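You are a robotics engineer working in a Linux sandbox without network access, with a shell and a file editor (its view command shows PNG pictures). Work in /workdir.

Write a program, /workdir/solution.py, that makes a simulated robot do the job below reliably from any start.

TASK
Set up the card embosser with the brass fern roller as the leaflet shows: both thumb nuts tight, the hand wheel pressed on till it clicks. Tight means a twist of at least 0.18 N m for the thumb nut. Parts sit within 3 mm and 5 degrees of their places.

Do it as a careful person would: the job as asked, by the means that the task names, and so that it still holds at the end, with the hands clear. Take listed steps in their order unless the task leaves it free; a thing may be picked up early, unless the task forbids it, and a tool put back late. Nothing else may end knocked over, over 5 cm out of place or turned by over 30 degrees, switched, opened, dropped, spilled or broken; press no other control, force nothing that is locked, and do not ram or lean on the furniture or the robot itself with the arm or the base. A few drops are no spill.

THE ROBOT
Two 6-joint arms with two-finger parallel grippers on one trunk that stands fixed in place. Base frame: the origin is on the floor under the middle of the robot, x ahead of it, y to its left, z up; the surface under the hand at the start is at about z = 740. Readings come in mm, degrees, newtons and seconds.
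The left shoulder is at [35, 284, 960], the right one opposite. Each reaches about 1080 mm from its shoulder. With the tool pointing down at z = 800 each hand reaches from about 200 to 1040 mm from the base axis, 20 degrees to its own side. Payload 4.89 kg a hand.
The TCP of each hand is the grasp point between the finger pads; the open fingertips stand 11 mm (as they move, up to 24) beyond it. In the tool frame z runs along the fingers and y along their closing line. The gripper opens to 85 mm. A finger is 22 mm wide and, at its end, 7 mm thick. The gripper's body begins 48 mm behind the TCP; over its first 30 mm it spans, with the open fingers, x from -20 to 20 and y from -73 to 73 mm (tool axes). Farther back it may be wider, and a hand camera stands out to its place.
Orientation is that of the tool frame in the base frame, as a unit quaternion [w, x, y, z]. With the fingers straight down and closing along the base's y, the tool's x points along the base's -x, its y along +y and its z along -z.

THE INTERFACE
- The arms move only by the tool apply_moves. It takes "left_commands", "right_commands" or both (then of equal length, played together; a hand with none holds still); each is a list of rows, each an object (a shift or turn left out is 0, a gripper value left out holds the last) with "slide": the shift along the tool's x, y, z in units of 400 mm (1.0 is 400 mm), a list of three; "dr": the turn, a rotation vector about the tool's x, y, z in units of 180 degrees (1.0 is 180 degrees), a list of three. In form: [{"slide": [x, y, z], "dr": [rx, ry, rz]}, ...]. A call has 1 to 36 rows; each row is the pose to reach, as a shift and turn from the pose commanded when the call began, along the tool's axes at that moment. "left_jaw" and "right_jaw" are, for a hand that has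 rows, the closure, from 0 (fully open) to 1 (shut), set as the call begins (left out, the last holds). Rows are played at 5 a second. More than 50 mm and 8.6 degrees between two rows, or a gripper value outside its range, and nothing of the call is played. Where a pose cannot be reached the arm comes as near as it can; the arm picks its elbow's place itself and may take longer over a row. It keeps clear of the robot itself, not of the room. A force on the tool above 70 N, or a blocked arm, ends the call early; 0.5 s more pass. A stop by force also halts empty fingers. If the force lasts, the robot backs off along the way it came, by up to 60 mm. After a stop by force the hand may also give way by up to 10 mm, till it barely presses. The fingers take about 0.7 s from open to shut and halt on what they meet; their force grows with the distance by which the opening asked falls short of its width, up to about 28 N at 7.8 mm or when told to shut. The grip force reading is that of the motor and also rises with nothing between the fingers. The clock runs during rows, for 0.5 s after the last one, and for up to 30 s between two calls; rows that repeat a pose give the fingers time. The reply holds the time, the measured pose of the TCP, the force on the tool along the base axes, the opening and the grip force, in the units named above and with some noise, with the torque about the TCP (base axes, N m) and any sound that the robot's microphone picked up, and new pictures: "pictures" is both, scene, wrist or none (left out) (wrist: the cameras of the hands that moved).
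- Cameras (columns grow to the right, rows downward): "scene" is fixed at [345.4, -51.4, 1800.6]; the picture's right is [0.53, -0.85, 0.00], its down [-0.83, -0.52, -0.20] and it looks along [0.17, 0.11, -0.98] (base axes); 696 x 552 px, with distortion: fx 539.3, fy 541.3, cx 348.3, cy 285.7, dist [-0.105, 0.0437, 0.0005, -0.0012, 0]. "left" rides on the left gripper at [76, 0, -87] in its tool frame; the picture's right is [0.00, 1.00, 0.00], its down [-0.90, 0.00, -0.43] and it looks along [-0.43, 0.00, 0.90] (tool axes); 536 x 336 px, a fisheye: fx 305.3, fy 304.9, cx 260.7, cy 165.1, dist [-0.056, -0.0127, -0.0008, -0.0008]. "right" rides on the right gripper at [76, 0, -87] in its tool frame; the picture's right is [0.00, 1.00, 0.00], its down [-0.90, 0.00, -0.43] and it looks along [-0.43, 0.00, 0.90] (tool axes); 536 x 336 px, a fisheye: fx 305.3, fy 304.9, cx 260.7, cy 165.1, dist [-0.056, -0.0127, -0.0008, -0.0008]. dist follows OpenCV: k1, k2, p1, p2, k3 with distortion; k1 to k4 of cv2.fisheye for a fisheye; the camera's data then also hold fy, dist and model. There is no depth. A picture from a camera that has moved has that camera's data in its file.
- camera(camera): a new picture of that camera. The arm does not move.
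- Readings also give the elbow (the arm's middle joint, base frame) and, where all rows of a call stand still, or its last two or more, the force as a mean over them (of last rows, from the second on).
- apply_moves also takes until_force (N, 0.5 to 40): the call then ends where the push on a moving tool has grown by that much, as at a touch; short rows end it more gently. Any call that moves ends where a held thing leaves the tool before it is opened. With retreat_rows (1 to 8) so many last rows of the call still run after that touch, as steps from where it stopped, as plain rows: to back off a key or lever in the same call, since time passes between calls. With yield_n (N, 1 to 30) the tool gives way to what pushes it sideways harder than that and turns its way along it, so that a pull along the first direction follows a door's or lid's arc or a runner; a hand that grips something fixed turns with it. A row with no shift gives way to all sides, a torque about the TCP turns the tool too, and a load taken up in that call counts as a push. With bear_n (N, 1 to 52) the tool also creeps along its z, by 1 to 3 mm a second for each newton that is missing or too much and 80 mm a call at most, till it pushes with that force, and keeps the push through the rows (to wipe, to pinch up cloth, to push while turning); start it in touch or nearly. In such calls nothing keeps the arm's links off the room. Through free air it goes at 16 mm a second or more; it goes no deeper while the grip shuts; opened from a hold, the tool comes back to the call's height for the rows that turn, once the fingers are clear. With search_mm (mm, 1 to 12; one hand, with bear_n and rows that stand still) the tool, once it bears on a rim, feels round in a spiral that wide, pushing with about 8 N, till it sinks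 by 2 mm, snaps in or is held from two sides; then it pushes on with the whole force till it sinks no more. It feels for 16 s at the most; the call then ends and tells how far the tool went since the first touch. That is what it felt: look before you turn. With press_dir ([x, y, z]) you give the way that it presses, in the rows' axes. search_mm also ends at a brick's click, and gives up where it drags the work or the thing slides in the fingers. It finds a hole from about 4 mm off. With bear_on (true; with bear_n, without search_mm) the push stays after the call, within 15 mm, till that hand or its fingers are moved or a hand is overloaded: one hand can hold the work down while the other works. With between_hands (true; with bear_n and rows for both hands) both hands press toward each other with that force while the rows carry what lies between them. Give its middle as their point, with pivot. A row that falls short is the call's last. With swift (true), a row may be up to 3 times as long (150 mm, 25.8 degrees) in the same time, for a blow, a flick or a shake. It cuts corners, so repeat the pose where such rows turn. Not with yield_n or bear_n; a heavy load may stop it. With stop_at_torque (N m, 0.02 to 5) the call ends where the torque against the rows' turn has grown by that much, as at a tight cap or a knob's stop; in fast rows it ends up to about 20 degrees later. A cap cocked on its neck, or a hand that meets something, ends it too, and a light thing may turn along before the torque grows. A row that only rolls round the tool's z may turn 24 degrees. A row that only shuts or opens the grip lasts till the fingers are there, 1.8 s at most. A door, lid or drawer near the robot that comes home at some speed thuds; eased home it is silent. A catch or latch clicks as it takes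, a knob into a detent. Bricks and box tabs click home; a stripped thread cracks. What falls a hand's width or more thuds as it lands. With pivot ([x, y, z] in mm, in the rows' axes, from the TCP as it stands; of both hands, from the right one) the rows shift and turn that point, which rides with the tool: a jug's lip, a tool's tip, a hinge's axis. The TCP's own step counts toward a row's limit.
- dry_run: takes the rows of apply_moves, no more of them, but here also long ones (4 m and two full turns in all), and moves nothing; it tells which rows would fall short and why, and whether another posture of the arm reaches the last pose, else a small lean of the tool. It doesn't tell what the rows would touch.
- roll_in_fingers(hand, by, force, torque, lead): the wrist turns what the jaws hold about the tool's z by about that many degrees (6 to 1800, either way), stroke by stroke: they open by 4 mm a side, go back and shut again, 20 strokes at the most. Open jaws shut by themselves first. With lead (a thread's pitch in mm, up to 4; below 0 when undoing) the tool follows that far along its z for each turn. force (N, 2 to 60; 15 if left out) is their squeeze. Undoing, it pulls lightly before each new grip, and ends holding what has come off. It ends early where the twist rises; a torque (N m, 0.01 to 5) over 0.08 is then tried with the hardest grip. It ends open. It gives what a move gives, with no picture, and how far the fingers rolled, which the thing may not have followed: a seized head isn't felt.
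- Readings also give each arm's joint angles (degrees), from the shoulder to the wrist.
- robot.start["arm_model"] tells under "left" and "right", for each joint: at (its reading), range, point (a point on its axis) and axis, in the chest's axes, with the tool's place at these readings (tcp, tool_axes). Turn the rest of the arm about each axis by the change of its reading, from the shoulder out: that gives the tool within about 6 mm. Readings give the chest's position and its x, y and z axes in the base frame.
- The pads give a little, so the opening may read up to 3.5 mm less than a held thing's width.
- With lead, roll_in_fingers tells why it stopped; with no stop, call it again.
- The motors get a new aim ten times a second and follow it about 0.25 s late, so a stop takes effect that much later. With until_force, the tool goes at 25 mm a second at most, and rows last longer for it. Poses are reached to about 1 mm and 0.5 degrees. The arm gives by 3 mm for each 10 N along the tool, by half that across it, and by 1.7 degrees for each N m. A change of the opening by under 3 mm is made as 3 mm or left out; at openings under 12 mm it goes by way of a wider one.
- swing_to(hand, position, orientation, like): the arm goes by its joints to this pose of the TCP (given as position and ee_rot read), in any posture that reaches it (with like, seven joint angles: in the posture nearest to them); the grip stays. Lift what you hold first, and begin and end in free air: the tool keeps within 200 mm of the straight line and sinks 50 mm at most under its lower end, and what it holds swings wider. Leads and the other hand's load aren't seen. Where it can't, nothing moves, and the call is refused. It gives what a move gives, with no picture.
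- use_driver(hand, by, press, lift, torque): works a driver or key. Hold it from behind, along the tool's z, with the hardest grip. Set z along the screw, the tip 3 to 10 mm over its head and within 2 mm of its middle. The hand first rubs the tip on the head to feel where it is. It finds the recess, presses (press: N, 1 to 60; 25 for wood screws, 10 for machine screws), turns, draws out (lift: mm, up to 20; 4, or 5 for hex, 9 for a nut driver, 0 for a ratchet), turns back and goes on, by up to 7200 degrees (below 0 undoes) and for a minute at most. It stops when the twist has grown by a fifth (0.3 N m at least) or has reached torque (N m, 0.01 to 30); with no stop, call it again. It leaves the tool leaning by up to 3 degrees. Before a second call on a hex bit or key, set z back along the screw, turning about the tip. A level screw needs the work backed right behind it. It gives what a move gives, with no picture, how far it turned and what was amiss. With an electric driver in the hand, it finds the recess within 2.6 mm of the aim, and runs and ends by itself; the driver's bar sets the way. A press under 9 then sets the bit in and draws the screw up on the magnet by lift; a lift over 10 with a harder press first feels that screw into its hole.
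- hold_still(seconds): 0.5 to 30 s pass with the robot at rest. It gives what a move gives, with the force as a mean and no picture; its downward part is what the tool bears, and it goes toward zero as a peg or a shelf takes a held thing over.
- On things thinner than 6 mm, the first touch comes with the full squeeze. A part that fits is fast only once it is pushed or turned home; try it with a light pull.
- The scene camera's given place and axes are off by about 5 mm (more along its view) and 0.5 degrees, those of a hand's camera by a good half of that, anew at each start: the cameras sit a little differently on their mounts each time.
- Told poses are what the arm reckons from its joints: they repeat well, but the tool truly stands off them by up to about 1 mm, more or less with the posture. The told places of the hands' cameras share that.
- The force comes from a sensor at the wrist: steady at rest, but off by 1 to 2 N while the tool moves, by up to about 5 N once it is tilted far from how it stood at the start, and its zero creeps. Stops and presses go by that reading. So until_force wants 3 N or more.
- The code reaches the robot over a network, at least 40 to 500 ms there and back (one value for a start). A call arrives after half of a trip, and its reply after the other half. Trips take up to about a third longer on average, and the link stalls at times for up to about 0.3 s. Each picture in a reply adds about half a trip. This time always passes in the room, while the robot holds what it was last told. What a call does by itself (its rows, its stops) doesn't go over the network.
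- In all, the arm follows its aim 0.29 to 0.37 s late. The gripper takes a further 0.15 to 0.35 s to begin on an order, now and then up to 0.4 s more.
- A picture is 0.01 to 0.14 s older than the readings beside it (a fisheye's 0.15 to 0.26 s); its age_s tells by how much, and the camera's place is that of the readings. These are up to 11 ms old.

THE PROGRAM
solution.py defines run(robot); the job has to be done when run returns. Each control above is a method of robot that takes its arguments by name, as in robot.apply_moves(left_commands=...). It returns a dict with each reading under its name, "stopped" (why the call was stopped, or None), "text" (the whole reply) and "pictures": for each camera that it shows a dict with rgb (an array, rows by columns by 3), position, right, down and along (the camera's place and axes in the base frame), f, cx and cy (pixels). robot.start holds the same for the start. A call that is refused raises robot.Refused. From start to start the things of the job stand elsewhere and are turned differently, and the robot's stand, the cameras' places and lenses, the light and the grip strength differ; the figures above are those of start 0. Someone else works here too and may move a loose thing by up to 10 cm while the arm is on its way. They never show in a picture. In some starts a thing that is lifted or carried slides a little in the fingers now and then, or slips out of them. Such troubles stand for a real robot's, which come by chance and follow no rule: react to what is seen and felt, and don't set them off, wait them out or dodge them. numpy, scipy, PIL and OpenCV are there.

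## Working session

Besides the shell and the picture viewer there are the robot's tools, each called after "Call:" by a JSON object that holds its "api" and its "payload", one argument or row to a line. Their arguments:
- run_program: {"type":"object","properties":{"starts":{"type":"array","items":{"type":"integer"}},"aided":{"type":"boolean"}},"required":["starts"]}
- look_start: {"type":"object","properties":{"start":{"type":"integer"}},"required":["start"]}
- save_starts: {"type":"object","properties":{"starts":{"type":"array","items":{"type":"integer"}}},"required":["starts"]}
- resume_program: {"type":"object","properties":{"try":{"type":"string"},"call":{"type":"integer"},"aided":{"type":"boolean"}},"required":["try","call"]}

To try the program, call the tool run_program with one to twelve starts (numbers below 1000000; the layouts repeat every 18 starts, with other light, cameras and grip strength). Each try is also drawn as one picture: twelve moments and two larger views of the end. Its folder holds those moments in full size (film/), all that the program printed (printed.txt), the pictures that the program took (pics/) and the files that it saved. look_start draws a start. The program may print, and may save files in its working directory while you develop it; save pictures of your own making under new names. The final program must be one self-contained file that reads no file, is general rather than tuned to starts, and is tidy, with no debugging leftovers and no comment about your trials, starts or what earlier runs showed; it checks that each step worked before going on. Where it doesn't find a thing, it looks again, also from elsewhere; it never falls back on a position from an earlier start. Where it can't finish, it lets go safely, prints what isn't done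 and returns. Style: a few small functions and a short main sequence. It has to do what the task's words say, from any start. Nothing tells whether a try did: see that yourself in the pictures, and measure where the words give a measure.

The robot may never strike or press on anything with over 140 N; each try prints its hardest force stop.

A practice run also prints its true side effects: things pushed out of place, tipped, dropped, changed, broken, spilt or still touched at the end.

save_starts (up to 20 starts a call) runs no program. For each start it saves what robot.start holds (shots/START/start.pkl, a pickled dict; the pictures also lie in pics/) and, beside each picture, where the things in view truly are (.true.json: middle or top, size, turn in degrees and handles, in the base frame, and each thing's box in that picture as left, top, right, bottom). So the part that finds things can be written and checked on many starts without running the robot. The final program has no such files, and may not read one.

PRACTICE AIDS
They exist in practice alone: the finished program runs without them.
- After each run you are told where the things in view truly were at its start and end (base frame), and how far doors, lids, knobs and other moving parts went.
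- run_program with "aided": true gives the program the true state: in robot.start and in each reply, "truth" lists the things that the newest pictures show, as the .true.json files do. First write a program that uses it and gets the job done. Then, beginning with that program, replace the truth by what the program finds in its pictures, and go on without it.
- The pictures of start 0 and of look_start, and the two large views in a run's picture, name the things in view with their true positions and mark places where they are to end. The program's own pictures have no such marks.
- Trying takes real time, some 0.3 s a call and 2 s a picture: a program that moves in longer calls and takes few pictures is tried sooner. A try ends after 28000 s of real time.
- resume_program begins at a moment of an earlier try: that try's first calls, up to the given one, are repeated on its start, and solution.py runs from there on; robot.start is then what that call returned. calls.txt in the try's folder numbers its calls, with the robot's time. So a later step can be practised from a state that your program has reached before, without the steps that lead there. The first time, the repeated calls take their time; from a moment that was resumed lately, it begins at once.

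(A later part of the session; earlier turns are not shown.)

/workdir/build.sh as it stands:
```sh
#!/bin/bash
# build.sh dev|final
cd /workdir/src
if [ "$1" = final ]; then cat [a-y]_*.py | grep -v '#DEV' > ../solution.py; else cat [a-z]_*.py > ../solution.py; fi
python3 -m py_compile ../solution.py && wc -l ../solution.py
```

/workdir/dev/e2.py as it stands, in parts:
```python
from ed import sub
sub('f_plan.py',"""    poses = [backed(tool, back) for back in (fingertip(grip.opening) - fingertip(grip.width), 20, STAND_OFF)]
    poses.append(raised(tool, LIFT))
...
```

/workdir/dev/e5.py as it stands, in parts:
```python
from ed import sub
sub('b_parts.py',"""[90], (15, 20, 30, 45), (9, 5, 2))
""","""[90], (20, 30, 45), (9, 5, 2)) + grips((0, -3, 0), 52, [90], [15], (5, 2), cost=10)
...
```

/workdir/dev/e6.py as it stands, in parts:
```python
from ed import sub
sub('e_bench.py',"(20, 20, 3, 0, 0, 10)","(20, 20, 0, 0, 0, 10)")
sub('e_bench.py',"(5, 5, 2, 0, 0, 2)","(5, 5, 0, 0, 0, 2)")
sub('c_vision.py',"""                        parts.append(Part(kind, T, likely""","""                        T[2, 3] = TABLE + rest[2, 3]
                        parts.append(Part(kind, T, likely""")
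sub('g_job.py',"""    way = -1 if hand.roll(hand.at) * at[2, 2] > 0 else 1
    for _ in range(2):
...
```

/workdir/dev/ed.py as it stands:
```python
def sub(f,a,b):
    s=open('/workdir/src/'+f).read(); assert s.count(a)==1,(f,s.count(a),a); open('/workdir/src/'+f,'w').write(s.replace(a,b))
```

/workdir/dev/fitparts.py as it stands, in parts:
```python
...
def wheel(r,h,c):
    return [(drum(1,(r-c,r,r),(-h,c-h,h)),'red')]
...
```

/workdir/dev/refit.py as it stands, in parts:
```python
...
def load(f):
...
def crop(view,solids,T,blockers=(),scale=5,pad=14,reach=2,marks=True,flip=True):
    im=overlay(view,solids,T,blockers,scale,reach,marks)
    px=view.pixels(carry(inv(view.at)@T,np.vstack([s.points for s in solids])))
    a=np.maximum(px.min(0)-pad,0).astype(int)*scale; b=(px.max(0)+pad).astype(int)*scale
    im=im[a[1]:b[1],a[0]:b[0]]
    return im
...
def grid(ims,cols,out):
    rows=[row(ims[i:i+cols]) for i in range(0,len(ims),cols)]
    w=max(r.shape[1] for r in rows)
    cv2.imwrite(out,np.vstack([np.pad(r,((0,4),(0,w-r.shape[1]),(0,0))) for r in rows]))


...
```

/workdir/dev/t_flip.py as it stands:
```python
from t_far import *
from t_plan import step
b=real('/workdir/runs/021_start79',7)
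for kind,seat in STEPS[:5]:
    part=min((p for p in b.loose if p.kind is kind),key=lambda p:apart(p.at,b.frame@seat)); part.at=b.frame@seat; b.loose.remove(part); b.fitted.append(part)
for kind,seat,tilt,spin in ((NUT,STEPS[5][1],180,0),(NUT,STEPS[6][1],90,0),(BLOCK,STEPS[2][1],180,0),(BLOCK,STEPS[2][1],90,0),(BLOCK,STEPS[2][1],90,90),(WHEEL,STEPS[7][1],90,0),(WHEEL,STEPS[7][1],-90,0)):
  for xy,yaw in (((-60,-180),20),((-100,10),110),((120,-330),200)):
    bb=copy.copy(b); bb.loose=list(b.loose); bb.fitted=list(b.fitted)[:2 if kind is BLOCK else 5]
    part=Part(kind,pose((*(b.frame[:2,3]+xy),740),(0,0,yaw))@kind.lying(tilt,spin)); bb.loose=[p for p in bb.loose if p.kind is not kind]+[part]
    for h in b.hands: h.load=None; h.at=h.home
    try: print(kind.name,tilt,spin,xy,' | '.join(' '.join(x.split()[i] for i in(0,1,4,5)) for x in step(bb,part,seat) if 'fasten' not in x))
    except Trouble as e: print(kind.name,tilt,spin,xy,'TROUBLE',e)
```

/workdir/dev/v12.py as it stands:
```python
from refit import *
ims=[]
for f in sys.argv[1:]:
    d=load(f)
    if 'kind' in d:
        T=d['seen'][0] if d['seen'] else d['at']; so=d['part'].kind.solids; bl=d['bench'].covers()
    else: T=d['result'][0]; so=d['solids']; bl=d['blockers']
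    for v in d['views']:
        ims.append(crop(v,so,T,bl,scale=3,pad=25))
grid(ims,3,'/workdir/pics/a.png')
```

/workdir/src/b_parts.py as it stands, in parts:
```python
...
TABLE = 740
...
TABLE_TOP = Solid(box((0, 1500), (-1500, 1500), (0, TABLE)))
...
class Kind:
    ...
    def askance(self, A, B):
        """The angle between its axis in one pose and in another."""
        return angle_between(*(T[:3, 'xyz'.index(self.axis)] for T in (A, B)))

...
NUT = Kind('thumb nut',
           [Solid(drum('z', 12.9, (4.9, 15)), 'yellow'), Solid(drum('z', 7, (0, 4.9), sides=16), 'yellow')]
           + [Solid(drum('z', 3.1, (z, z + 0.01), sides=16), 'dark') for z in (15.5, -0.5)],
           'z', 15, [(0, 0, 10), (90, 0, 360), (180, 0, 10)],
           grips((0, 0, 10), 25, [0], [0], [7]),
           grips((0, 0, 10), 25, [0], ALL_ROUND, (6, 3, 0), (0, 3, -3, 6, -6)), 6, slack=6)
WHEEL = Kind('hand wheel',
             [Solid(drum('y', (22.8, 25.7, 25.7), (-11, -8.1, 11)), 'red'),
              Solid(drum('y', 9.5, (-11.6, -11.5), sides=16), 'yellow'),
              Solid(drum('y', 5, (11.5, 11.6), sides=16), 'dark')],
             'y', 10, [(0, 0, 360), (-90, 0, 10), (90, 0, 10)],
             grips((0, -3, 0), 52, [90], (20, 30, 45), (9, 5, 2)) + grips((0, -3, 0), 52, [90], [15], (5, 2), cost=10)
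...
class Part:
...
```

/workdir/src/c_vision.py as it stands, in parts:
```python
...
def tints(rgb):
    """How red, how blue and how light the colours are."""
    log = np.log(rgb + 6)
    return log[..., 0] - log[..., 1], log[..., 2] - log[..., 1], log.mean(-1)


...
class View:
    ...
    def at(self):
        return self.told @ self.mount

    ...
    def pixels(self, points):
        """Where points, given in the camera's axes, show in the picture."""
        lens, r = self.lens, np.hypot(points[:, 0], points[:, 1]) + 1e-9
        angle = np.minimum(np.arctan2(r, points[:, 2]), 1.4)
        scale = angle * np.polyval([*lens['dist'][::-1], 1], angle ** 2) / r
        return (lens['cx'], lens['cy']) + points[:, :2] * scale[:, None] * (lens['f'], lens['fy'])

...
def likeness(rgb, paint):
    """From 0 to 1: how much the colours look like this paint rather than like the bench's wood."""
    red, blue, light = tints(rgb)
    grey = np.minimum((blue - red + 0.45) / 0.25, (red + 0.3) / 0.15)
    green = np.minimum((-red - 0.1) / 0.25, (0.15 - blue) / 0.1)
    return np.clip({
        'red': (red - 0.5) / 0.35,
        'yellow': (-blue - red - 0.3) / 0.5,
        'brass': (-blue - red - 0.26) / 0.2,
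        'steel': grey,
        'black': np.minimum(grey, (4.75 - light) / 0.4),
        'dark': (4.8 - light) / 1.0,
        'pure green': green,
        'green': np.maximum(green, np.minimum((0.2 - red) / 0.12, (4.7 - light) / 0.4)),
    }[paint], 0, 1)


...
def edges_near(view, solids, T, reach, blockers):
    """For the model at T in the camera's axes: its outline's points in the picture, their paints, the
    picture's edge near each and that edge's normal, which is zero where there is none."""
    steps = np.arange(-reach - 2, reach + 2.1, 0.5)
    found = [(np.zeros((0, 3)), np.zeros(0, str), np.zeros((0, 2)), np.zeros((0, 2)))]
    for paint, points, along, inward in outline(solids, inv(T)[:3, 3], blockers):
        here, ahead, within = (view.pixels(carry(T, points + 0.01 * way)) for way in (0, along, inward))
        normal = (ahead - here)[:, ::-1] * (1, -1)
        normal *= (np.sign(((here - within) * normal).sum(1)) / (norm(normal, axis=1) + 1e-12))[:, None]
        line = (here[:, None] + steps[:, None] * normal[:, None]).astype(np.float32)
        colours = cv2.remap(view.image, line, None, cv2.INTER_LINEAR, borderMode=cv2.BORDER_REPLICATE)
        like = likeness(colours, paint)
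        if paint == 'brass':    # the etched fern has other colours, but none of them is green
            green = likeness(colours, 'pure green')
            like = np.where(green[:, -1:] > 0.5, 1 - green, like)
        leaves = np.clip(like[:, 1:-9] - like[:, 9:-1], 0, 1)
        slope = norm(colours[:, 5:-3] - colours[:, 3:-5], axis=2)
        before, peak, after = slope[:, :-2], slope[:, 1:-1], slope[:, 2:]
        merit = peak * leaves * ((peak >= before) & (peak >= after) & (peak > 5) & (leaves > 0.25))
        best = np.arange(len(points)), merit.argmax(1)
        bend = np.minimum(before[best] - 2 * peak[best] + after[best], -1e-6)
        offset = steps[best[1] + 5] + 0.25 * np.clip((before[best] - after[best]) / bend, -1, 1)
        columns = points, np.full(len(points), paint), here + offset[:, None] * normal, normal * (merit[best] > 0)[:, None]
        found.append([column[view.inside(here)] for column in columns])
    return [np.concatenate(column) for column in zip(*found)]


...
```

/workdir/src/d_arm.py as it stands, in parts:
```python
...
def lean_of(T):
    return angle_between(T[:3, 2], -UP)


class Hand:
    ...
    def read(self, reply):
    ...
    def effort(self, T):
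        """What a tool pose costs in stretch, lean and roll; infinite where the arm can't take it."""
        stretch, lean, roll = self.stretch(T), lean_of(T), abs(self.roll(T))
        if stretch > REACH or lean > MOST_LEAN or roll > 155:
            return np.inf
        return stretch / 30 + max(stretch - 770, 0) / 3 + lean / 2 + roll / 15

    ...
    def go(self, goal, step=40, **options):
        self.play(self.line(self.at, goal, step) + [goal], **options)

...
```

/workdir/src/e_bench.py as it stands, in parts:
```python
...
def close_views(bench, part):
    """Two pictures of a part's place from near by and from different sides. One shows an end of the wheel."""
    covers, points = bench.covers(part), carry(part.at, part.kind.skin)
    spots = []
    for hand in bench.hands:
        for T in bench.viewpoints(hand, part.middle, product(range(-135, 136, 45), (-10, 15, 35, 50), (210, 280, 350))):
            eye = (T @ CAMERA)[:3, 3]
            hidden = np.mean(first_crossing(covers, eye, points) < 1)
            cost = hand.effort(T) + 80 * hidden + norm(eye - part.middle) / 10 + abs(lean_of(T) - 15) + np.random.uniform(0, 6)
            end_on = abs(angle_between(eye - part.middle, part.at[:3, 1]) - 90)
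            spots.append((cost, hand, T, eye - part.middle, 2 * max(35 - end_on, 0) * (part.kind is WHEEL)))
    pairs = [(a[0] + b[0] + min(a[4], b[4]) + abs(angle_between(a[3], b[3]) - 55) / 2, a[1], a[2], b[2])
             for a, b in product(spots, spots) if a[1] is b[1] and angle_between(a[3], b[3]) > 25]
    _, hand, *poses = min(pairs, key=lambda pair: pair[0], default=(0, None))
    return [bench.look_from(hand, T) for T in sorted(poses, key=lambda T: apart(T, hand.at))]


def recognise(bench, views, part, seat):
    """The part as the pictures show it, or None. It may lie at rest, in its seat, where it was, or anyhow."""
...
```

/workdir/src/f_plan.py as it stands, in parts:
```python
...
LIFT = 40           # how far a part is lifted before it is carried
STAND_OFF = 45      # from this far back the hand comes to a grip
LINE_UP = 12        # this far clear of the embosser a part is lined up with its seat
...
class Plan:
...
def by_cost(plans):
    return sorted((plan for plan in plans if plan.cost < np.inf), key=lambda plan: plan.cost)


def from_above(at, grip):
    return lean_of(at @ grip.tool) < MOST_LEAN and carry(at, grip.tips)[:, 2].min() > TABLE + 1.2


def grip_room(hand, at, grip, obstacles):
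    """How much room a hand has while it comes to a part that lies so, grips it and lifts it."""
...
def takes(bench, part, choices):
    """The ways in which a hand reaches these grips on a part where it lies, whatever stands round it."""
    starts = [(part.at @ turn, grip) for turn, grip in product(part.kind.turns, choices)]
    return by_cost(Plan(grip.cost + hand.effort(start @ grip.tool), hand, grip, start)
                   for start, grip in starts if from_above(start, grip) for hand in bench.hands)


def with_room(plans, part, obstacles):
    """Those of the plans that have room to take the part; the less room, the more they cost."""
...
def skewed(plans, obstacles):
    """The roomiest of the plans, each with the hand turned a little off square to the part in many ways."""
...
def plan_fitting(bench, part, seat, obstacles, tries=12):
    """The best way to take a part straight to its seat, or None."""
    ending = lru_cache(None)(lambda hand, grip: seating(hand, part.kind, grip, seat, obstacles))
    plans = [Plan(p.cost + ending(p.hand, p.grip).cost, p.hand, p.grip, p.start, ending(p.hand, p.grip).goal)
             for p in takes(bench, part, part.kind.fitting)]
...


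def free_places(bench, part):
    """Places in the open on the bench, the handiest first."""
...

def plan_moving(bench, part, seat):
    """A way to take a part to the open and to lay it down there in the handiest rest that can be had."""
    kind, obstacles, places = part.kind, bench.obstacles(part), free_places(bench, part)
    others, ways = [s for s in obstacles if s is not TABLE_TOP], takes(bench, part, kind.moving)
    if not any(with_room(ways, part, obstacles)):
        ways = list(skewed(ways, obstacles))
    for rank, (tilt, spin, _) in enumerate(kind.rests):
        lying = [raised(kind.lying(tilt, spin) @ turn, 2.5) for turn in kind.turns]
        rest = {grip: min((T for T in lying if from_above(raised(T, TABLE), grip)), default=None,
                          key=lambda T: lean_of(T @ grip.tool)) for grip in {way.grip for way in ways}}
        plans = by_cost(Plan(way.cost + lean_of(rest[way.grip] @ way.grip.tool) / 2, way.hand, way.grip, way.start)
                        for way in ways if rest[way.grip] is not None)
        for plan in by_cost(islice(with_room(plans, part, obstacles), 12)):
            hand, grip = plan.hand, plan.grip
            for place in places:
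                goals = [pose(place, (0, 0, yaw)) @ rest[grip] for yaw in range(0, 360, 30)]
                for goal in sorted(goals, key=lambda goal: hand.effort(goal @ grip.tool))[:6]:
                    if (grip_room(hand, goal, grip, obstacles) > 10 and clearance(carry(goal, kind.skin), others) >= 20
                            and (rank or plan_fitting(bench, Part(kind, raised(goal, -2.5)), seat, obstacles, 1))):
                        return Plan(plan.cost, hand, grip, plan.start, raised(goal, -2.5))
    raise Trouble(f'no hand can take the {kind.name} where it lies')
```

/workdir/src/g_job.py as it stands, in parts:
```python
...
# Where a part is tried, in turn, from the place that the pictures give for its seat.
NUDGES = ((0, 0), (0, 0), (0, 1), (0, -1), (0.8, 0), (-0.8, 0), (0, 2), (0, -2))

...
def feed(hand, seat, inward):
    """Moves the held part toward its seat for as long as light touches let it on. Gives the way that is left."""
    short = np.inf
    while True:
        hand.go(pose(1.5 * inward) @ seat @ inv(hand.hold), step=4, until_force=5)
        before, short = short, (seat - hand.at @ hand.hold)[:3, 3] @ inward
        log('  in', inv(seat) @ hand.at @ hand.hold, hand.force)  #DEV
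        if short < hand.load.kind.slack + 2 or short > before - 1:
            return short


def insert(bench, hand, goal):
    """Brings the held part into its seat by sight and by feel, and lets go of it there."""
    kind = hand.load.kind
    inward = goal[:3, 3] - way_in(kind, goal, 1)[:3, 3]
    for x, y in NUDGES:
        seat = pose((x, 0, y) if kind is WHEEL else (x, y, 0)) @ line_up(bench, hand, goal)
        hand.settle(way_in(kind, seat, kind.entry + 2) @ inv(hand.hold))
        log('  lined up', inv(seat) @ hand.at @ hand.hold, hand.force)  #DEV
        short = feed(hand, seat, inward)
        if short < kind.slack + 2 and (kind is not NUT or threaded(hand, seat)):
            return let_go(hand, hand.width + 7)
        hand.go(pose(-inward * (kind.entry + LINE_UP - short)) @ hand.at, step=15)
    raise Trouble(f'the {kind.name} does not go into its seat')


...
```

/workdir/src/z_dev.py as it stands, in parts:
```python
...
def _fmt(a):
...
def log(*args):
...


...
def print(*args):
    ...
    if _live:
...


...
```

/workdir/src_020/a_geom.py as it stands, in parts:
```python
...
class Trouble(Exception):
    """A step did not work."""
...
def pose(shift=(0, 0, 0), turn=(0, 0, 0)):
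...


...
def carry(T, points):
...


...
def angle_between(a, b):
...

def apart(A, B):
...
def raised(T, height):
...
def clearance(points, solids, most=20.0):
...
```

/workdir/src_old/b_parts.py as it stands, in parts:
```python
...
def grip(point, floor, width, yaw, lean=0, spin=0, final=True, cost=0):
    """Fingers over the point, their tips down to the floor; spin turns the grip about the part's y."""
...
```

Call:
{"api": "run_program", "payload": {
  "starts": [77,80]
}}

```text
start 77: the program ran to its end; ended at 479 s after 164 calls; force stops 0; side effects: em drive is still touched; picture: runs/022_start77/film.png
truly, at the start (base frame, mm): rubber roller middle [735.0, 183.0, 772.0], turned 30.0 degrees; fern roller middle [793.0, 226.0, 772.0], turned 30.0 degrees; pressure block middle [703.0, -423.0, 752.0], turned 111.0 degrees; pressure block middle [784.0, -272.0, 752.0], turned 140.0 degrees; bridge plate middle [875.0, -359.0, 755.0], turned -83.0 degrees; thumb nut middle [900.0, -59.0, 747.0], turned -7.0 degrees; thumb nut middle [700.0, -173.0, 747.0], turned -54.0 degrees; hand wheel middle [1052.0, -341.0, 772.0], turned 176.0 degrees
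truly, at the end (base frame, mm): rubber roller middle [838.0, -86.0, 876.0], turned 0.0 degrees; fern roller middle [793.0, 226.0, 772.0], turned 30.0 degrees; pressure block middle [703.0, -423.0, 752.0], turned 111.0 degrees; pressure block middle [784.0, -272.0, 752.0], turned 140.0 degrees; bridge plate middle [875.0, -359.0, 755.0], turned -83.0 degrees; thumb nut middle [700.0, -173.0, 747.0], turned -54.0 degrees; hand wheel middle [1052.0, -341.0, 772.0], turned 176.0 degrees; embosser leaflet middle [1029.0, -60.0, 873.0], turned -90.0 degrees; roller cradle middle [794.0, 227.0, 757.0], turned -60.0 degrees; ribbed roller middle [855.0, 262.0, 772.0], turned 30.0 degrees; chock block middle [1050.0, -341.0, 746.0], turned -93.0 degrees

start 80: the program ran to its end; ended at 437 s after 176 calls; force stops 0; side effects: em drive is still touched; picture: runs/022_start80/film.png
truly, at the start (base frame, mm): rubber roller middle [733.0, 333.0, 772.0], turned -2.0 degrees; fern roller middle [805.0, 340.0, 772.0], turned -2.0 degrees; pressure block middle [682.0, -117.0, 752.0], turned -172.0 degrees; pressure block middle [764.0, -328.0, 752.0], turned 9.0 degrees; bridge plate middle [771.0, -218.0, 755.0], turned -98.0 degrees; thumb nut middle [955.0, -424.0, 747.0], turned -139.0 degrees; thumb nut middle [871.0, -368.0, 747.0], turned -11.0 degrees; hand wheel middle [1029.0, -285.0, 772.0], turned -168.0 degrees; roller cradle middle [806.0, 340.0, 757.0], turned -92.0 degrees; ribbed roller middle [877.0, 337.0, 772.0], turned -2.0 degrees
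truly, at the end (base frame, mm): rubber roller middle [785.0, -33.0, 877.0], turned 0.0 degrees; fern roller middle [805.0, 340.0, 772.0], turned -2.0 degrees; pressure block middle [682.0, -117.0, 752.0], turned -172.0 degrees; pressure block middle [764.0, -328.0, 752.0], turned 9.0 degrees; bridge plate middle [771.0, -218.0, 755.0], turned -98.0 degrees; thumb nut middle [955.0, -424.0, 747.0], turned -139.0 degrees; thumb nut middle [871.0, -368.0, 747.0], turned -11.0 degrees; hand wheel middle [1029.0, -285.0, 772.0], turned -168.0 degrees; embosser leaflet middle [976.0, -23.0, 873.0], turned -89.0 degrees; chock block middle [1027.0, -285.0, 746.0], turned -78.0 degrees; ribbed roller middle [877.0, 337.0, 772.0], turned -2.0 degrees; roller cradle middle [805.0, 340.0, 757.0], turned -92.0 degrees
```

```bash
cd /workdir && ./build.sh dev; for s in 77 80; do grep EXP runs/022_start$s/log.txt | sed 's/\.\([0-9]\)0/.\1/g' | cut -c11-190; done
```

```text
1456 ../solution.py
(1.3, 0) A 5s ([-0.6 -0.3 72.2], [-1.0 -0.1 71.2], [-1.2 -0.3 69.6]) [-0.01 0.13 0.03] [-3.5 -0.4 -3.1]
(1.3, 0) B 5s ([-0.4 0.3 72.7], [-0.4 0.0 72.9], [-0.4 0.1 72.8]) [-0.15 -0.36 0.14] [-0.8 -0.5 -2.2]
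(1.3, 0) C 15s ([-1.2 0.4 71.1], [-2.5 -0.2 66.0], [-2.4 -0.3 65.6]) [5.57 -0.55 -1.03] [0.1 0.1 2.3]
(1.3, 0) D 28s ([-2.1 -0.0 30.9], [-2.1 0.3 25.0], [-2.3 0.2 0.8]) [-3.86 -0.95 -0.85] [0.5 -0.5 -1.5]
(-1.3, 0) A 7s ([0.2 -0.2 68.4], [0.3 0.7 1.1]) [0.25 -0.15 -0.16] [-0.3 -0.2 1.9]
(-1.3, 0) B 6s ([0.1 0.8 1.0]) [0.43 -0.29 -0.1] [0.7 -0.3 -0.9]
(-1.3, 0) C 15s ([0.2 0.1 63.2], [0.2 0.3 48.4], [0.2 0.5 31.0]) [0.35 -0.21 -0.09] [-0.2 -0.4 -1.7]
(-1.3, 0) D 31s ([0.6 -0.2 3.9], [-0.1 -1.0 1.0]) [0.28 -1.08 0.94] [10.8 1.6 1.5]
(0, 1.8) A 5s ([-0.3 -0.1 74.7], [-0.6 -0.3 73.6], [-0.2 -0.3 72.3]) [0.42 0.03 -0.12] [0.1 0.2 -0.9]
(0, 1.8) B 5s ([-0.8 -0.2 74.0], [-0.8 -0.3 73.8], [-0.8 -0.2 73.7]) [0.09 0.04 -0.14] [0.9 0.1 -0.9]
(0, 1.8) C 15s ([-0.7 0.1 73.9], [-0.7 0.2 73.9], [-0.7 0.2 73.9]) [-0.08 0.19 -0.19] [1.0 -0.2 0.8]
(0, 1.8) D 34s ([-1.0 -0.7 71.1], [-1.1 -1.5 29.6], [-1.5 -1.6 2.7]) [-3.81 -0.87 -0.74] [1.3 0.5 -1.1]
(0, -1.8) A 5s ([0.3 -0.3 82.5], [-1.3 -0.3 77.0], [-0.5 -0.1 75.9]) [-0.34 -0.23 -0.23] [0.5 0.2 -2.5]
(0, -1.8) B 4s ([0.3 0.2 80.6], [-0.3 -0.7 78.6], [-1.0 -0.9 77.6]) [0.09 -0.15 -0.14] [0.2 -0.2 -2.1]
(0, -1.8) C 16s ([-1.1 -0.5 75.3], [-1.2 -0.5 74.9], [-1.2 -0.6 74.9]) [-1.01 0.2 0.14] [0.4 0.5 1.0]
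(0, -1.8) D 38s ([-1.0 1.1 24.4], [-0.7 1.5 1.3]) [-0.65 0.17 -0.59] [-12.7 10.3 3.3]
(1.3, 0) A 5s ([-0.8 0.4 69.8], [-0.7 0.1 70.0], [-0.9 -0.1 69.1]) [0.24 0.16 -0.09] [-4.3 -0.6 -2.5]
(1.3, 0) B 8s ([-0.6 0.0 70.5], [-1.2 -0.1 61.9], [-1.2 0.0 0.5]) [0.16 0.08 -0.09] [-0.7 -0.3 -1.9]
(1.3, 0) C 15s ([-1.0 -0.4 69.5], [-1.2 0.3 51.2], [-1.3 0.1 28.0]) [0.0 1.22 -0.08] [-1.1 -0.9 -2.4]
(1.3, 0) D 22s ([-1.8 -0.5 12.4], [-1.6 0.6 0.5]) [0.49 0.41 -0.56] [-1.3 -1.1 -1.2]
(-1.3, 0) A 5s ([0.9 -0.1 58.9], [0.9 0.2 53.9], [0.9 -0.3 48.4]) [0.0 -0.08 -0.08] [3.6 -1.2 -4.3]
(-1.3, 0) B 8s ([0.5 -0.0 70.5], [0.9 0.1 53.9], [1.0 0.9 1.2]) [0.57 -0.49 0.07] [1.5 -1.7 -0.1]
(-1.3, 0) C 15s ([0.5 0.0 69.6], [1.0 0.1 52.2], [1.0 -0.0 28.3]) [1.14 0.41 -0.08] [-0.6 -0.8 -2.1]
(-1.3, 0) D 34s ([1.1 -0.4 3.6], [1.2 2.2 1.3]) [0.24 0.16 -1.7] [-0.7 -5.1 -4.5]
(0, 1.8) A 4s ([0.8 0.2 75.4], [0.7 0.2 75.2], [0.6 0.2 75.0]) [0.0 0.24 -0.25] [-1.5 -1.3 -2.0]
(0, 1.8) B 4s ([0.3 0.3 70.8], [0.3 0.3 70.4], [0.2 0.3 70.0]) [0.57 -0.49 -0.4] [-1.4 -0.9 -1.9]
(0, 1.8) C 15s ([0.4 0.2 73.1], [0.3 0.2 73.1], [0.3 0.3 72.9]) [0.53 -0.01 -0.25] [-0.5 -1.3 2.6]
(0, 1.8) D 30s ([-0.1 -1.6 12.1], [-0.4 -1.7 0.3]) [-0.36 0.08 -0.09] [4.6 -4.9 -3.6]
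(0, -1.8) A 4s ([0.3 0.1 74.4], [0.4 0.2 73.9], [0.7 0.1 73.8]) [0.05 -0.01 -0.4] [-1.2 -0.8 -1.4]
(0, -1.8) B 4s ([0.2 1.0 74.1], [0.2 0.9 73.9], [0.1 1.2 73.1]) [-1.65 -0.09 -0.25] [-0.6 -0.2 -1.9]
(0, -1.8) C 15s ([0.1 0.0 74.7], [0.2 -0.0 74.5], [0.1 -0.1 74.6]) [-0.11 -0.17 -0.24] [-1.5 -0.8 0.7]
(0, -1.8) D 27s ([0.6 -0.4 74.1], [-0.2 2.6 13.7], [-0.2 2.6 1.2]) [1.18 -1.13 0.43] [-0.8 -1.6 -1.2]
```

```bash
cd /workdir/dev && ls ../runs/021_start88/k04* && python3 v12.py ../runs/021_start88/k043_inspect.pkl ../runs/021_start88/k044_take.pkl; grep -h -E "recognise hand wheel" ../runs/021*/log.txt | grep -v "784\.\|783\.\|785\." | cut -c1-150
```

```text
../runs/021_start88/k040_line_up.pkl
../runs/021_start88/k041_inspect.pkl
../runs/021_start88/k042_inspect.pkl
../runs/021_start88/k043_inspect.pkl
../runs/021_start88/k044_take.pkl
../runs/021_start88/k045_hold.pkl
../runs/021_start88/k046_line_up.pkl
../runs/021_start88/k047_inspect.pkl
../runs/021_start88/k048_inspect.pkl
  778 recognise hand wheel <917.5 -241.8 772.0 | 0.0 0.0 27.9> ((0.63, <918.8 -241.8 771.0 | 0.0 0.0 28.4>))
 1097 recognise hand wheel <1058.0 -338.9 765.7 | 0.0 0.0 179.7> ((0.93, <1051.8 -341.3 772.4 | 0.0 0.0 -3.1>))
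   [k075_inspect]  1106 recognise hand wheel <1051.8 -341.3 772.4 | 0.0 0.0 -3.1> ((0.69, <1051.9 -341.0 772.5 | 0.0 0.0 -3.1>))
  882 recognise hand wheel <902.2 -117.9 771.9 | 0.0 0.0 -14.0> ((0.63, <899.2 -115.3 772.7 | 0.0 0.0 -11.8>))
  746 recognise hand wheel <1034.8 -280.8 765.7 | 0.0 0.0 12.0> ((0.52, <1029.1 -285.1 772.2 | 0.0 0.0 11.1>))
  714 recognise hand wheel <1023.4 -283.9 771.8 | 0.0 0.0 32.4> ((0.48, <1024.4 -284.4 770.5 | 5.8 -16.6 31.4>))
  673 recognise hand wheel <975.3 -259.3 765.6 | 0.0 0.0 -178.4> ((0.53, <963.6 -248.9 771.1 | 0.0 0.0 11.4>))
   [k041_inspect]   681 recognise hand wheel <963.6 -248.9 771.1 | 0.0 0.0 11.4> ((0.57, <964.2 -248.1 770.3 | 0.0 0.0 11.6>))
```

View /workdir/pics/a.png

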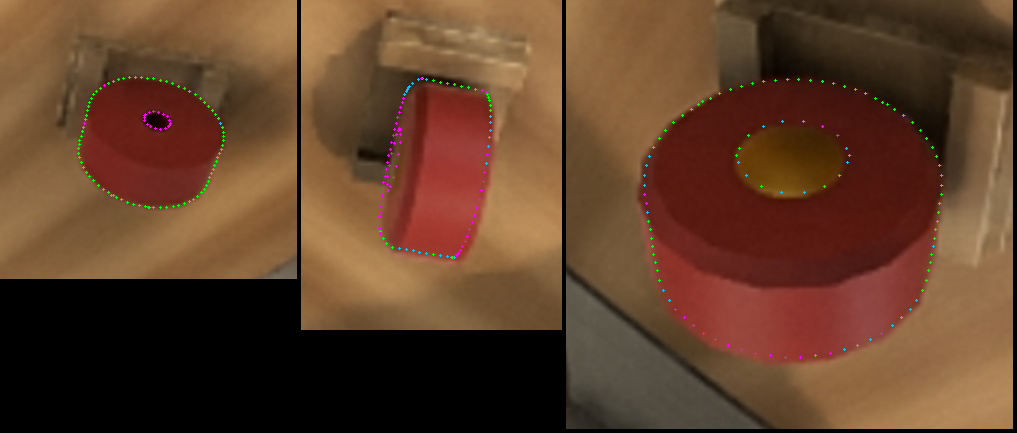

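```bash
cd /workdir/dev && cat > e7.py <<'E'
from ed import sub
s=open('/workdir/src/f_plan.py').read()
s=s[:s.index('def plan_moving')]+'''@lru_cache(None)
def laid(kind, rank, grip):
    """How a part in this grip is best laid in the rest of this rank, or None if it can't be."""
    lying = [kind.lying(*kind.rests[rank][:2]) @ turn for turn in kind.turns]
    return min((T for T in lying if from_above(raised(T, TABLE + DROP), grip)), default=None,
               key=lambda T: lean_of(T @ grip.tool))


def turnings(bench, part, rank, obstacles, skew=False):
    """The ways with room to take a part so that it can be laid in the rest of this rank."""
    ways = takes(bench, part, [grip for grip in part.kind.moving if laid(part.kind, rank, grip) is not None])
    plans = [Plan(way.cost + lean_of(goal @ way.grip.tool) / 2, way.hand, way.grip, way.start, goal)
             for way in (skewed(ways, obstacles) if skew else ways) if (goal := laid(part.kind, rank, way.grip)) is not None]
    return with_room(by_cost(plans), part, obstacles)


def plan_moving(bench, part, seat):
    """A way to lay a part down in the open, in the handiest rest that can be had, so that it can be taken further."""
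    kind, obstacles, places = part.kind, bench.obstacles(part), free_places(bench, part)
    others = [solid for solid in obstacles if solid is not TABLE_TOP]

    def leads_on(moved, rank):
        return (plan_fitting(bench, moved, seat, obstacles, 1)
                or any(any(turnings(bench, moved, better, obstacles)) for better in range(rank)))

    for skew, rank in product((False, True), range(len(kind.rests))):
        for plan, place in product(by_cost(islice(turnings(bench, part, rank, obstacles, skew), 12))[:4], places):
            goals = [pose(place, (0, 0, yaw)) @ plan.goal for yaw in range(0, 360, 30)]
            for goal in sorted(goals, key=lambda goal: plan.hand.effort(goal @ plan.grip.tool)):
                if (grip_room(plan.hand, raised(goal, DROP), plan.grip, obstacles) > 10
                        and clearance(carry(goal, kind.skin), others) >= 20 and leads_on(Part(kind, goal), rank)):
                    return Plan(plan.cost, plan.hand, plan.grip, plan.start, goal)
    raise Trouble(f'no hand can take the {kind.name} where it lies')
'''
open('/workdir/src/f_plan.py','w').write(s)
sub('f_plan.py',"STAND_OFF = 45 ","DROP = 2.5          # how far a part may be let fall where the fingers meet the table first\nSTAND_OFF = 45 ")
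sub('b_parts.py',"(11.5, 11.6), sides=16), 'dark')","(11.5, 11.6), sides=16), 'not red')")
sub('c_vision.py',"""        'yellow':""","""        'not red': (1 - red) / 0.4,
        'yellow':""")
sub('e_bench.py'," One shows an end of the wheel."," They show the wheel's faces.")
sub('e_bench.py',"""            end_on = abs(angle_between(eye - part.middle, part.at[:3, 1]) - 90)
            spots.append((cost, hand, T, eye - part.middle, 2 * max(35 - end_on, 0) * (part.kind is WHEEL)))
    pairs = [(a[0] + b[0] + min(a[4], b[4]) + abs""","""            if part.kind is WHEEL:
                cost += 2 * max(30 - abs(angle_between(eye - part.middle, part.at[:3, 1]) - 90), 0)
            spots.append((cost, hand, T, eye - part.middle))
    pairs = [(a[0] + b[0] + abs""")
sub('g_job.py',"""    short = np.inf
    while True:
        hand.go(pose(1.5 * inward) @ seat @ inv(hand.hold), step=4, until_force=5)
        before, short = short, (seat - hand.at @ hand.hold)[:3, 3] @ inward
        log('  in', inv(seat) @ hand.at @ hand.hold, hand.force)  #DEV
        if short < hand.load.kind.slack + 2 or short > before - 1:
            return short
""","""    goal, short = pose(1.5 * inward) @ seat @ inv(hand.hold), np.inf
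    while True:
        hand.go(goal, step=4, until_force=6, yield_n=2)
        before, short = short, (seat - hand.at @ hand.hold)[:3, 3] @ inward
        log('  in', inv(seat) @ hand.at @ hand.hold, hand.force)  #DEV
        if short < hand.load.kind.slack + 2 or short > before - 1:
            return short
        goal = pose((short + 1.5) * inward) @ hand.at
""")
sub('g_job.py',"if short < kind.slack + 2 and (kind is not NUT","if short < max(kind.slack + 2, 5) and (kind is not NUT")
sub('g_job.py',"(0.8, 0), (-0.8, 0), (0, 2), (0, -2))","(1, 0), (-1, 0), (0, 2), (0, -2))")
E
python3 e7.py; cd ..; ./build.sh dev; cd dev; (time python3 t_flip.py > /tmp/a.txt 2>&1 ) 2>&1 | grep real & python3 v6.py '/workdir/runs/021_start88/k043*' '/workdir/runs/021_start80/k04[3-9]_insp*' '/workdir/runs/021_start92/k04*insp*' | grep -A1 wheel | cut -c1-150;  python3 t_plan2.py 5 6 3 | cut -c1-180; wait; cat /tmp/a.txt | grep -v "^hand wheel -90"
```

```text
1472 ../solution.py
k045    0 recognise hand wheel <1034.8 -280.8 765.7 | 0.0 0.0 12.0> ((0.51, <1029.1 -285.1 772.0 | 0.0 0.0 11.1>))
        was (<1029.1 -285.1 772.2 | 0.0 0.0 11.1>, 0.52) 0.5s
k049    0 recognise hand wheel <785.9 -103.1 785.0 | -0.1 -10.1 -0.1> ((0.88, <785.7 -103.0 784.8 | -0.9 0.1 -0.9>))
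        was (<785.7 -103.0 784.8 | -0.9 0.1 -0.9>, 0.88) 0.1s
k043    0 recognise hand wheel <1023.4 -283.9 771.8 | 0.0 0.0 32.4> ((0.38, <1023.7 -283.5 772.0 | 0.0 0.0 32.4>))
        was (<1024.4 -284.4 770.5 | 5.8 -16.6 31.4>, 0.48) 1.3s
--
k041    0 recognise hand wheel <975.3 -259.3 765.6 | 0.0 0.0 -178.4> ((0.62, <963.6 -248.8 772.0 | 0.0 0.0 11.5>))
        was (<963.6 -248.9 771.1 | 0.0 0.0 11.4>, 0.53) 0.4s
k042    0 recognise hand wheel <963.6 -248.9 771.1 | 0.0 0.0 11.4> ((0.55, <964.2 -248.1 772.0 | 0.0 0.0 11.6>))
        was (<964.2 -248.1 770.3 | 0.0 0.0 11.6>, 0.57) 0.4s
k046    0 recognise hand wheel <784.9 -2.5 783.2 | 0.1 -10.1 0.5> ((0.84, <784.8 -2.5 782.9 | -0.3 -0.4 0.4>))
        was (<784.8 -2.5 782.9 | -0.3 -0.4 0.4>, 0.84) 0.1s
k047    0 recognise hand wheel <784.8 -2.5 782.9 | -0.3 -0.4 0.4> ((0.83, <785.2 -0.9 783.0 | -0.7 1.8 0.5>))
        was (<785.1 -0.9 783.0 | -0.7 1.6 0.5>, 0.84) 0.1s
real	0m53.503s
layout 5 True
   early thumb nut right 26.8 room 2.7 [-0.08  0.2  -0.98] [-0.13  0.97  0.21] <-130.0 20.0 0.5 | 0.0 0.0 -0.0>
   hand w fit r v2 c130/18 room3 lean28>22 rows11 x-0 z72 0.6s
layout 6 True
   early pressure block right 31.8 room 8.1 [ 0.66  0.28 -0.7 ] [-0.34  0.94  0.05] <-130.0 -20.0 -1.0 | 0.0 0.0 -60.1>
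   thumb  MOVE l v2 c47/12 room8 lean0>0 rows13 x-130 z37 2.5s<-130.0 60.0 -0.3 | 0.0 0.0 -0.1> | fit l v2 c61/3 room20 lean0>0 rows21 x-124 z180 0.7s
   thumb  MOVE r v2 c31/6 room20 lean0>0 rows6 x-60 z36 1.0s<-60.0 -180.0 -0.3 | 0.0 0.0 29.9> | fit l v2 c66/3 room20 lean0>0 rows25 x-60 z140 0.8s
   hand w fit r v2 c88/0 room8 lean20>20 rows5 x0 z64 0.8s
layout 3 True
   pressu MOVE r v2 c30/0 room20 lean0>0 rows13 x-20 z39 0.7s<-20.0 -260.0 0.3 | 0.0 0.0 -0.1> | fit l v2 c72/0 room20 lean10>10 rows14 x-81 z127 0.8s
   pressu MOVE r v2 c119/8 room10 lean60>60 rows9 x-20 z81 0.6s<-20.0 -260.0 0.3 | 0.0 0.0 149.9> | fit l v2 c69/0 room20 lean10>10 rows11 x-21 z139 0.7s
   thumb  MOVE r v2 c80/12 room17 lean30>30 rows9 x-20 z39 0.8s<-20.0 -180.0 1.0 | 0.0 0.0 29.9> | fit l v2 c71/3 room20 lean0>0 rows25 x-21 z140 0.8s
   hand w fit r v2 c106/9 room6 lean22>22 rows8 x-0 z68 0.8s
thumb nut 180 0 (-60, -180) MOVE r room20 lean30>60 | MOVE l room7 lean30>60 | fit r room20 lean0>0
thumb nut 180 0 (-100, 10) MOVE r room20 lean30>60 | MOVE l room20 lean45>45 | fit l room20 lean0>0
thumb nut 180 0 (120, -330) MOVE r room20 lean30>60 | MOVE r room20 lean45>45 | fit r room20 lean0>0
thumb nut 90 0 (-60, -180) MOVE r room20 lean45>45 | fit r room20 lean0>0
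thumb nut 90 0 (-100, 10) MOVE r room20 lean15>15 | MOVE l room8 lean61>30 | fit l room20 lean0>0
thumb nut 90 0 (120, -330) MOVE r room20 lean30>60 | fit r room20 lean0>0
pressure block 180 0 (-60, -180) MOVE r room20 lean30>60 | MOVE r room20 lean0>0 | MOVE r room20 lean45>45 | fit r room20 lean0>0
pressure block 180 0 (-100, 10) MOVE l room15 lean30>60 | MOVE r room20 lean45>45 | fit l room20 lean0>0
pressure block 180 0 (120, -330) MOVE r room3 lean30>60 | MOVE r room20 lean0>0 | MOVE r room20 lean45>45 | fit r room20 lean0>0
pressure block 90 0 (-60, -180) MOVE r room17 lean45>45 | fit r room20 lean0>0
pressure block 90 0 (-100, 10) MOVE r room12 lean0>0 | MOVE l room20 lean45>45 | fit l room20 lean0>0
pressure block 90 0 (120, -330) MOVE r room3 lean49>41 | fit r room20 lean0>0
pressure block 90 90 (-60, -180) MOVE r room16 lean45>45 | fit r room20 lean0>0
pressure block 90 90 (-100, 10) MOVE r room12 lean0>0 | MOVE l room3 lean30>60 | fit l room20 lean0>0
pressure block 90 90 (120, -330) MOVE r room4 lean45>45 | fit r room20 lean0>0
hand wheel 90 0 (-60, -180) MOVE r room20 lean30>60 | fit r room16 lean20>22
hand wheel 90 0 (-100, 10) MOVE r room20 lean30>60 | fit r room20 lean20>22
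hand wheel 90 0 (120, -330) MOVE r room13 lean30>60 | fit r room16 lean20>22
```

```bash
cd /workdir/dev && cat > t_x.py <<'E'
from refit import *
np.set_printoptions(linewidth=200,precision=2,suppress=True)
ims=[]
for f in ['021_start88/k043','021_start80/k045','021_start92/k042','021_start78/k0*']:
  for g in sorted(glob.glob(f'/workdir/runs/{f}_inspect.pkl')):
    d=load(g)
    if d['kind']!='hand wheel' or d['at'][2,3]>780: continue
    r=recognise(d['bench'],d['views'],d['part'],d['seat'])
    for v in d['views']:
        ims.append(crop(v,WHEEL.solids,r.at,scale=5,pad=6))
        if carry(inv(r.at),v.eye)[1]>20:
            px=v.pixels(carry(inv(v.at)@r.at,[(x,11,0) for x in (0,2,4,6,8,12)])).round().astype(int)
            print([v.image[y,x].round().astype(int).tolist() for x,y in px])
grid(ims,4,'/workdir/pics/a.png')
E
python3 t_x.py
```

```text
[[107, 60, 35], [104, 60, 31], [110, 61, 37], [115, 62, 40], [113, 63, 37], [123, 65, 46]]
[[74, 38, 27], [71, 41, 30], [77, 45, 33], [80, 46, 35], [87, 50, 39], [88, 52, 41]]
[[46, 11, 8], [47, 14, 11], [66, 21, 16], [90, 33, 24], [103, 37, 27], [102, 35, 25]]
```

View /workdir/pics/a.png

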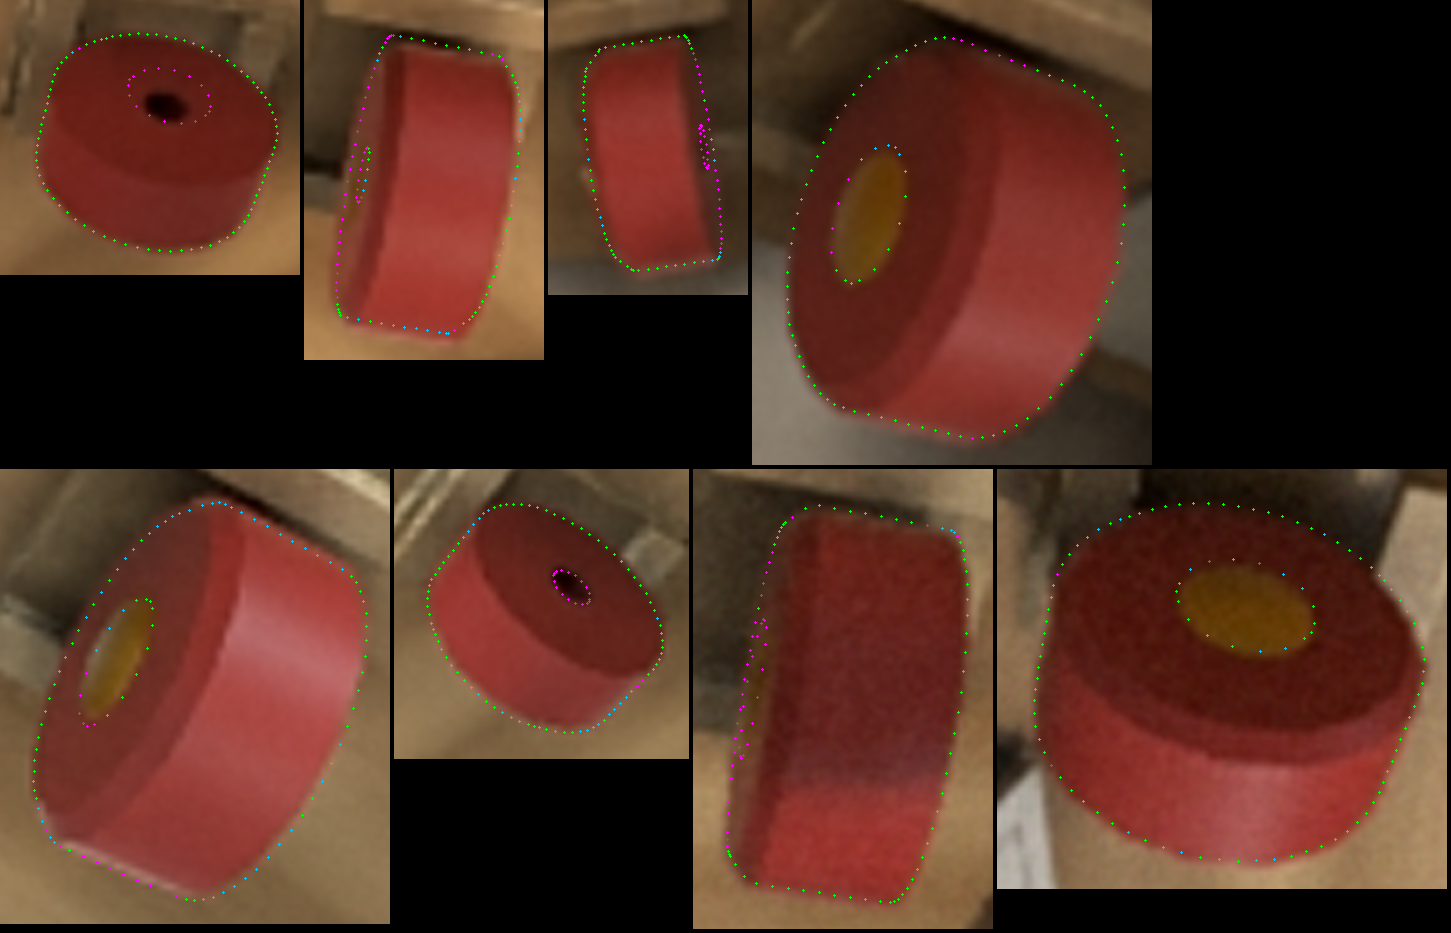

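```bash
cd /workdir/dev && cat > e8.py <<'E'
from ed import sub
sub('b_parts.py',"(11.5, 11.6), sides=16), 'not red')","(11.5, 11.6), sides=16), 'dark')")
sub('c_vision.py',"""        'not red': (1 - red) / 0.4,
""","")
sub('c_vision.py',"""        'dark': (4.8 - light) / 1.0,
""","")
sub('c_vision.py',"""        like = likeness(colours, paint)
        if paint == 'brass':""","""        like = -tints(colours)[2] if paint == 'dark' else likeness(colours, paint)
        if paint == 'brass':""")
E
python3 e8.py; cd ..; ./build.sh dev; cd dev; cat > v14.py <<'E'
from refit import *
import collections
res=collections.defaultdict(list)
for f in sorted(sum((glob.glob('/workdir/runs/'+a+'_inspect.pkl') for a in sys.argv[2:]),[])):
    d=load(f)
    if not re.search(sys.argv[1],d['kind']) or not d['seen']: continue
    r=recognise(d['bench'],d['views'],d['part'],d['seat'])
    if not r: print(f[14:32],'LOST',S._fmt(d['seen'])); continue
    res[d['kind']].append((round(d['seen'][1],2),round(r.score,2)))
    if apart(r.at,d['seen'][0])>2 or r.kind.askance(r.at,d['seen'][0])>5: print(f[14:32],d['kind'],S._fmt(d['seen']),'->',S._fmt((r.at,r.score)))
for k,v in res.items(): v=np.array(v); print(k,len(v),'min',v.min(0),'p10',np.percentile(v,10,axis=0).round(2),'mean',v.mean(0).round(2))
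E
sed -i 's/^import collections/import collections,re/' v14.py; python3 v14.py 'wheel|bridge' '02[01]_start7[235-9]/k*' '021_start[89]*/k*' & python3 v14.py 'nut' '02[01]_start7[235-8]/k*' '021_start8[08]/k*' '021_start79/k0[2-5]*' > /tmp/a.txt; wait; cat /tmp/a.txt
```

```text
1470 ../solution.py
021_start87/k047_i bridge plate (<785.1 -80.2 737.5 | 0.0 0.0 31.7>, 0.75) -> (<785.1 -80.2 740.0 | 0.0 0.0 31.7>, 0.77)
bridge plate 25 min [0.57 0.57] p10 [0.63 0.63] mean [0.8  0.79]
hand wheel 29 min [0.48 0.52] p10 [0.56 0.63] mean [0.77 0.8 ]
thumb nut 71 min [0.62 0.82] p10 [0.73 0.87] mean [0.89 0.92]
```

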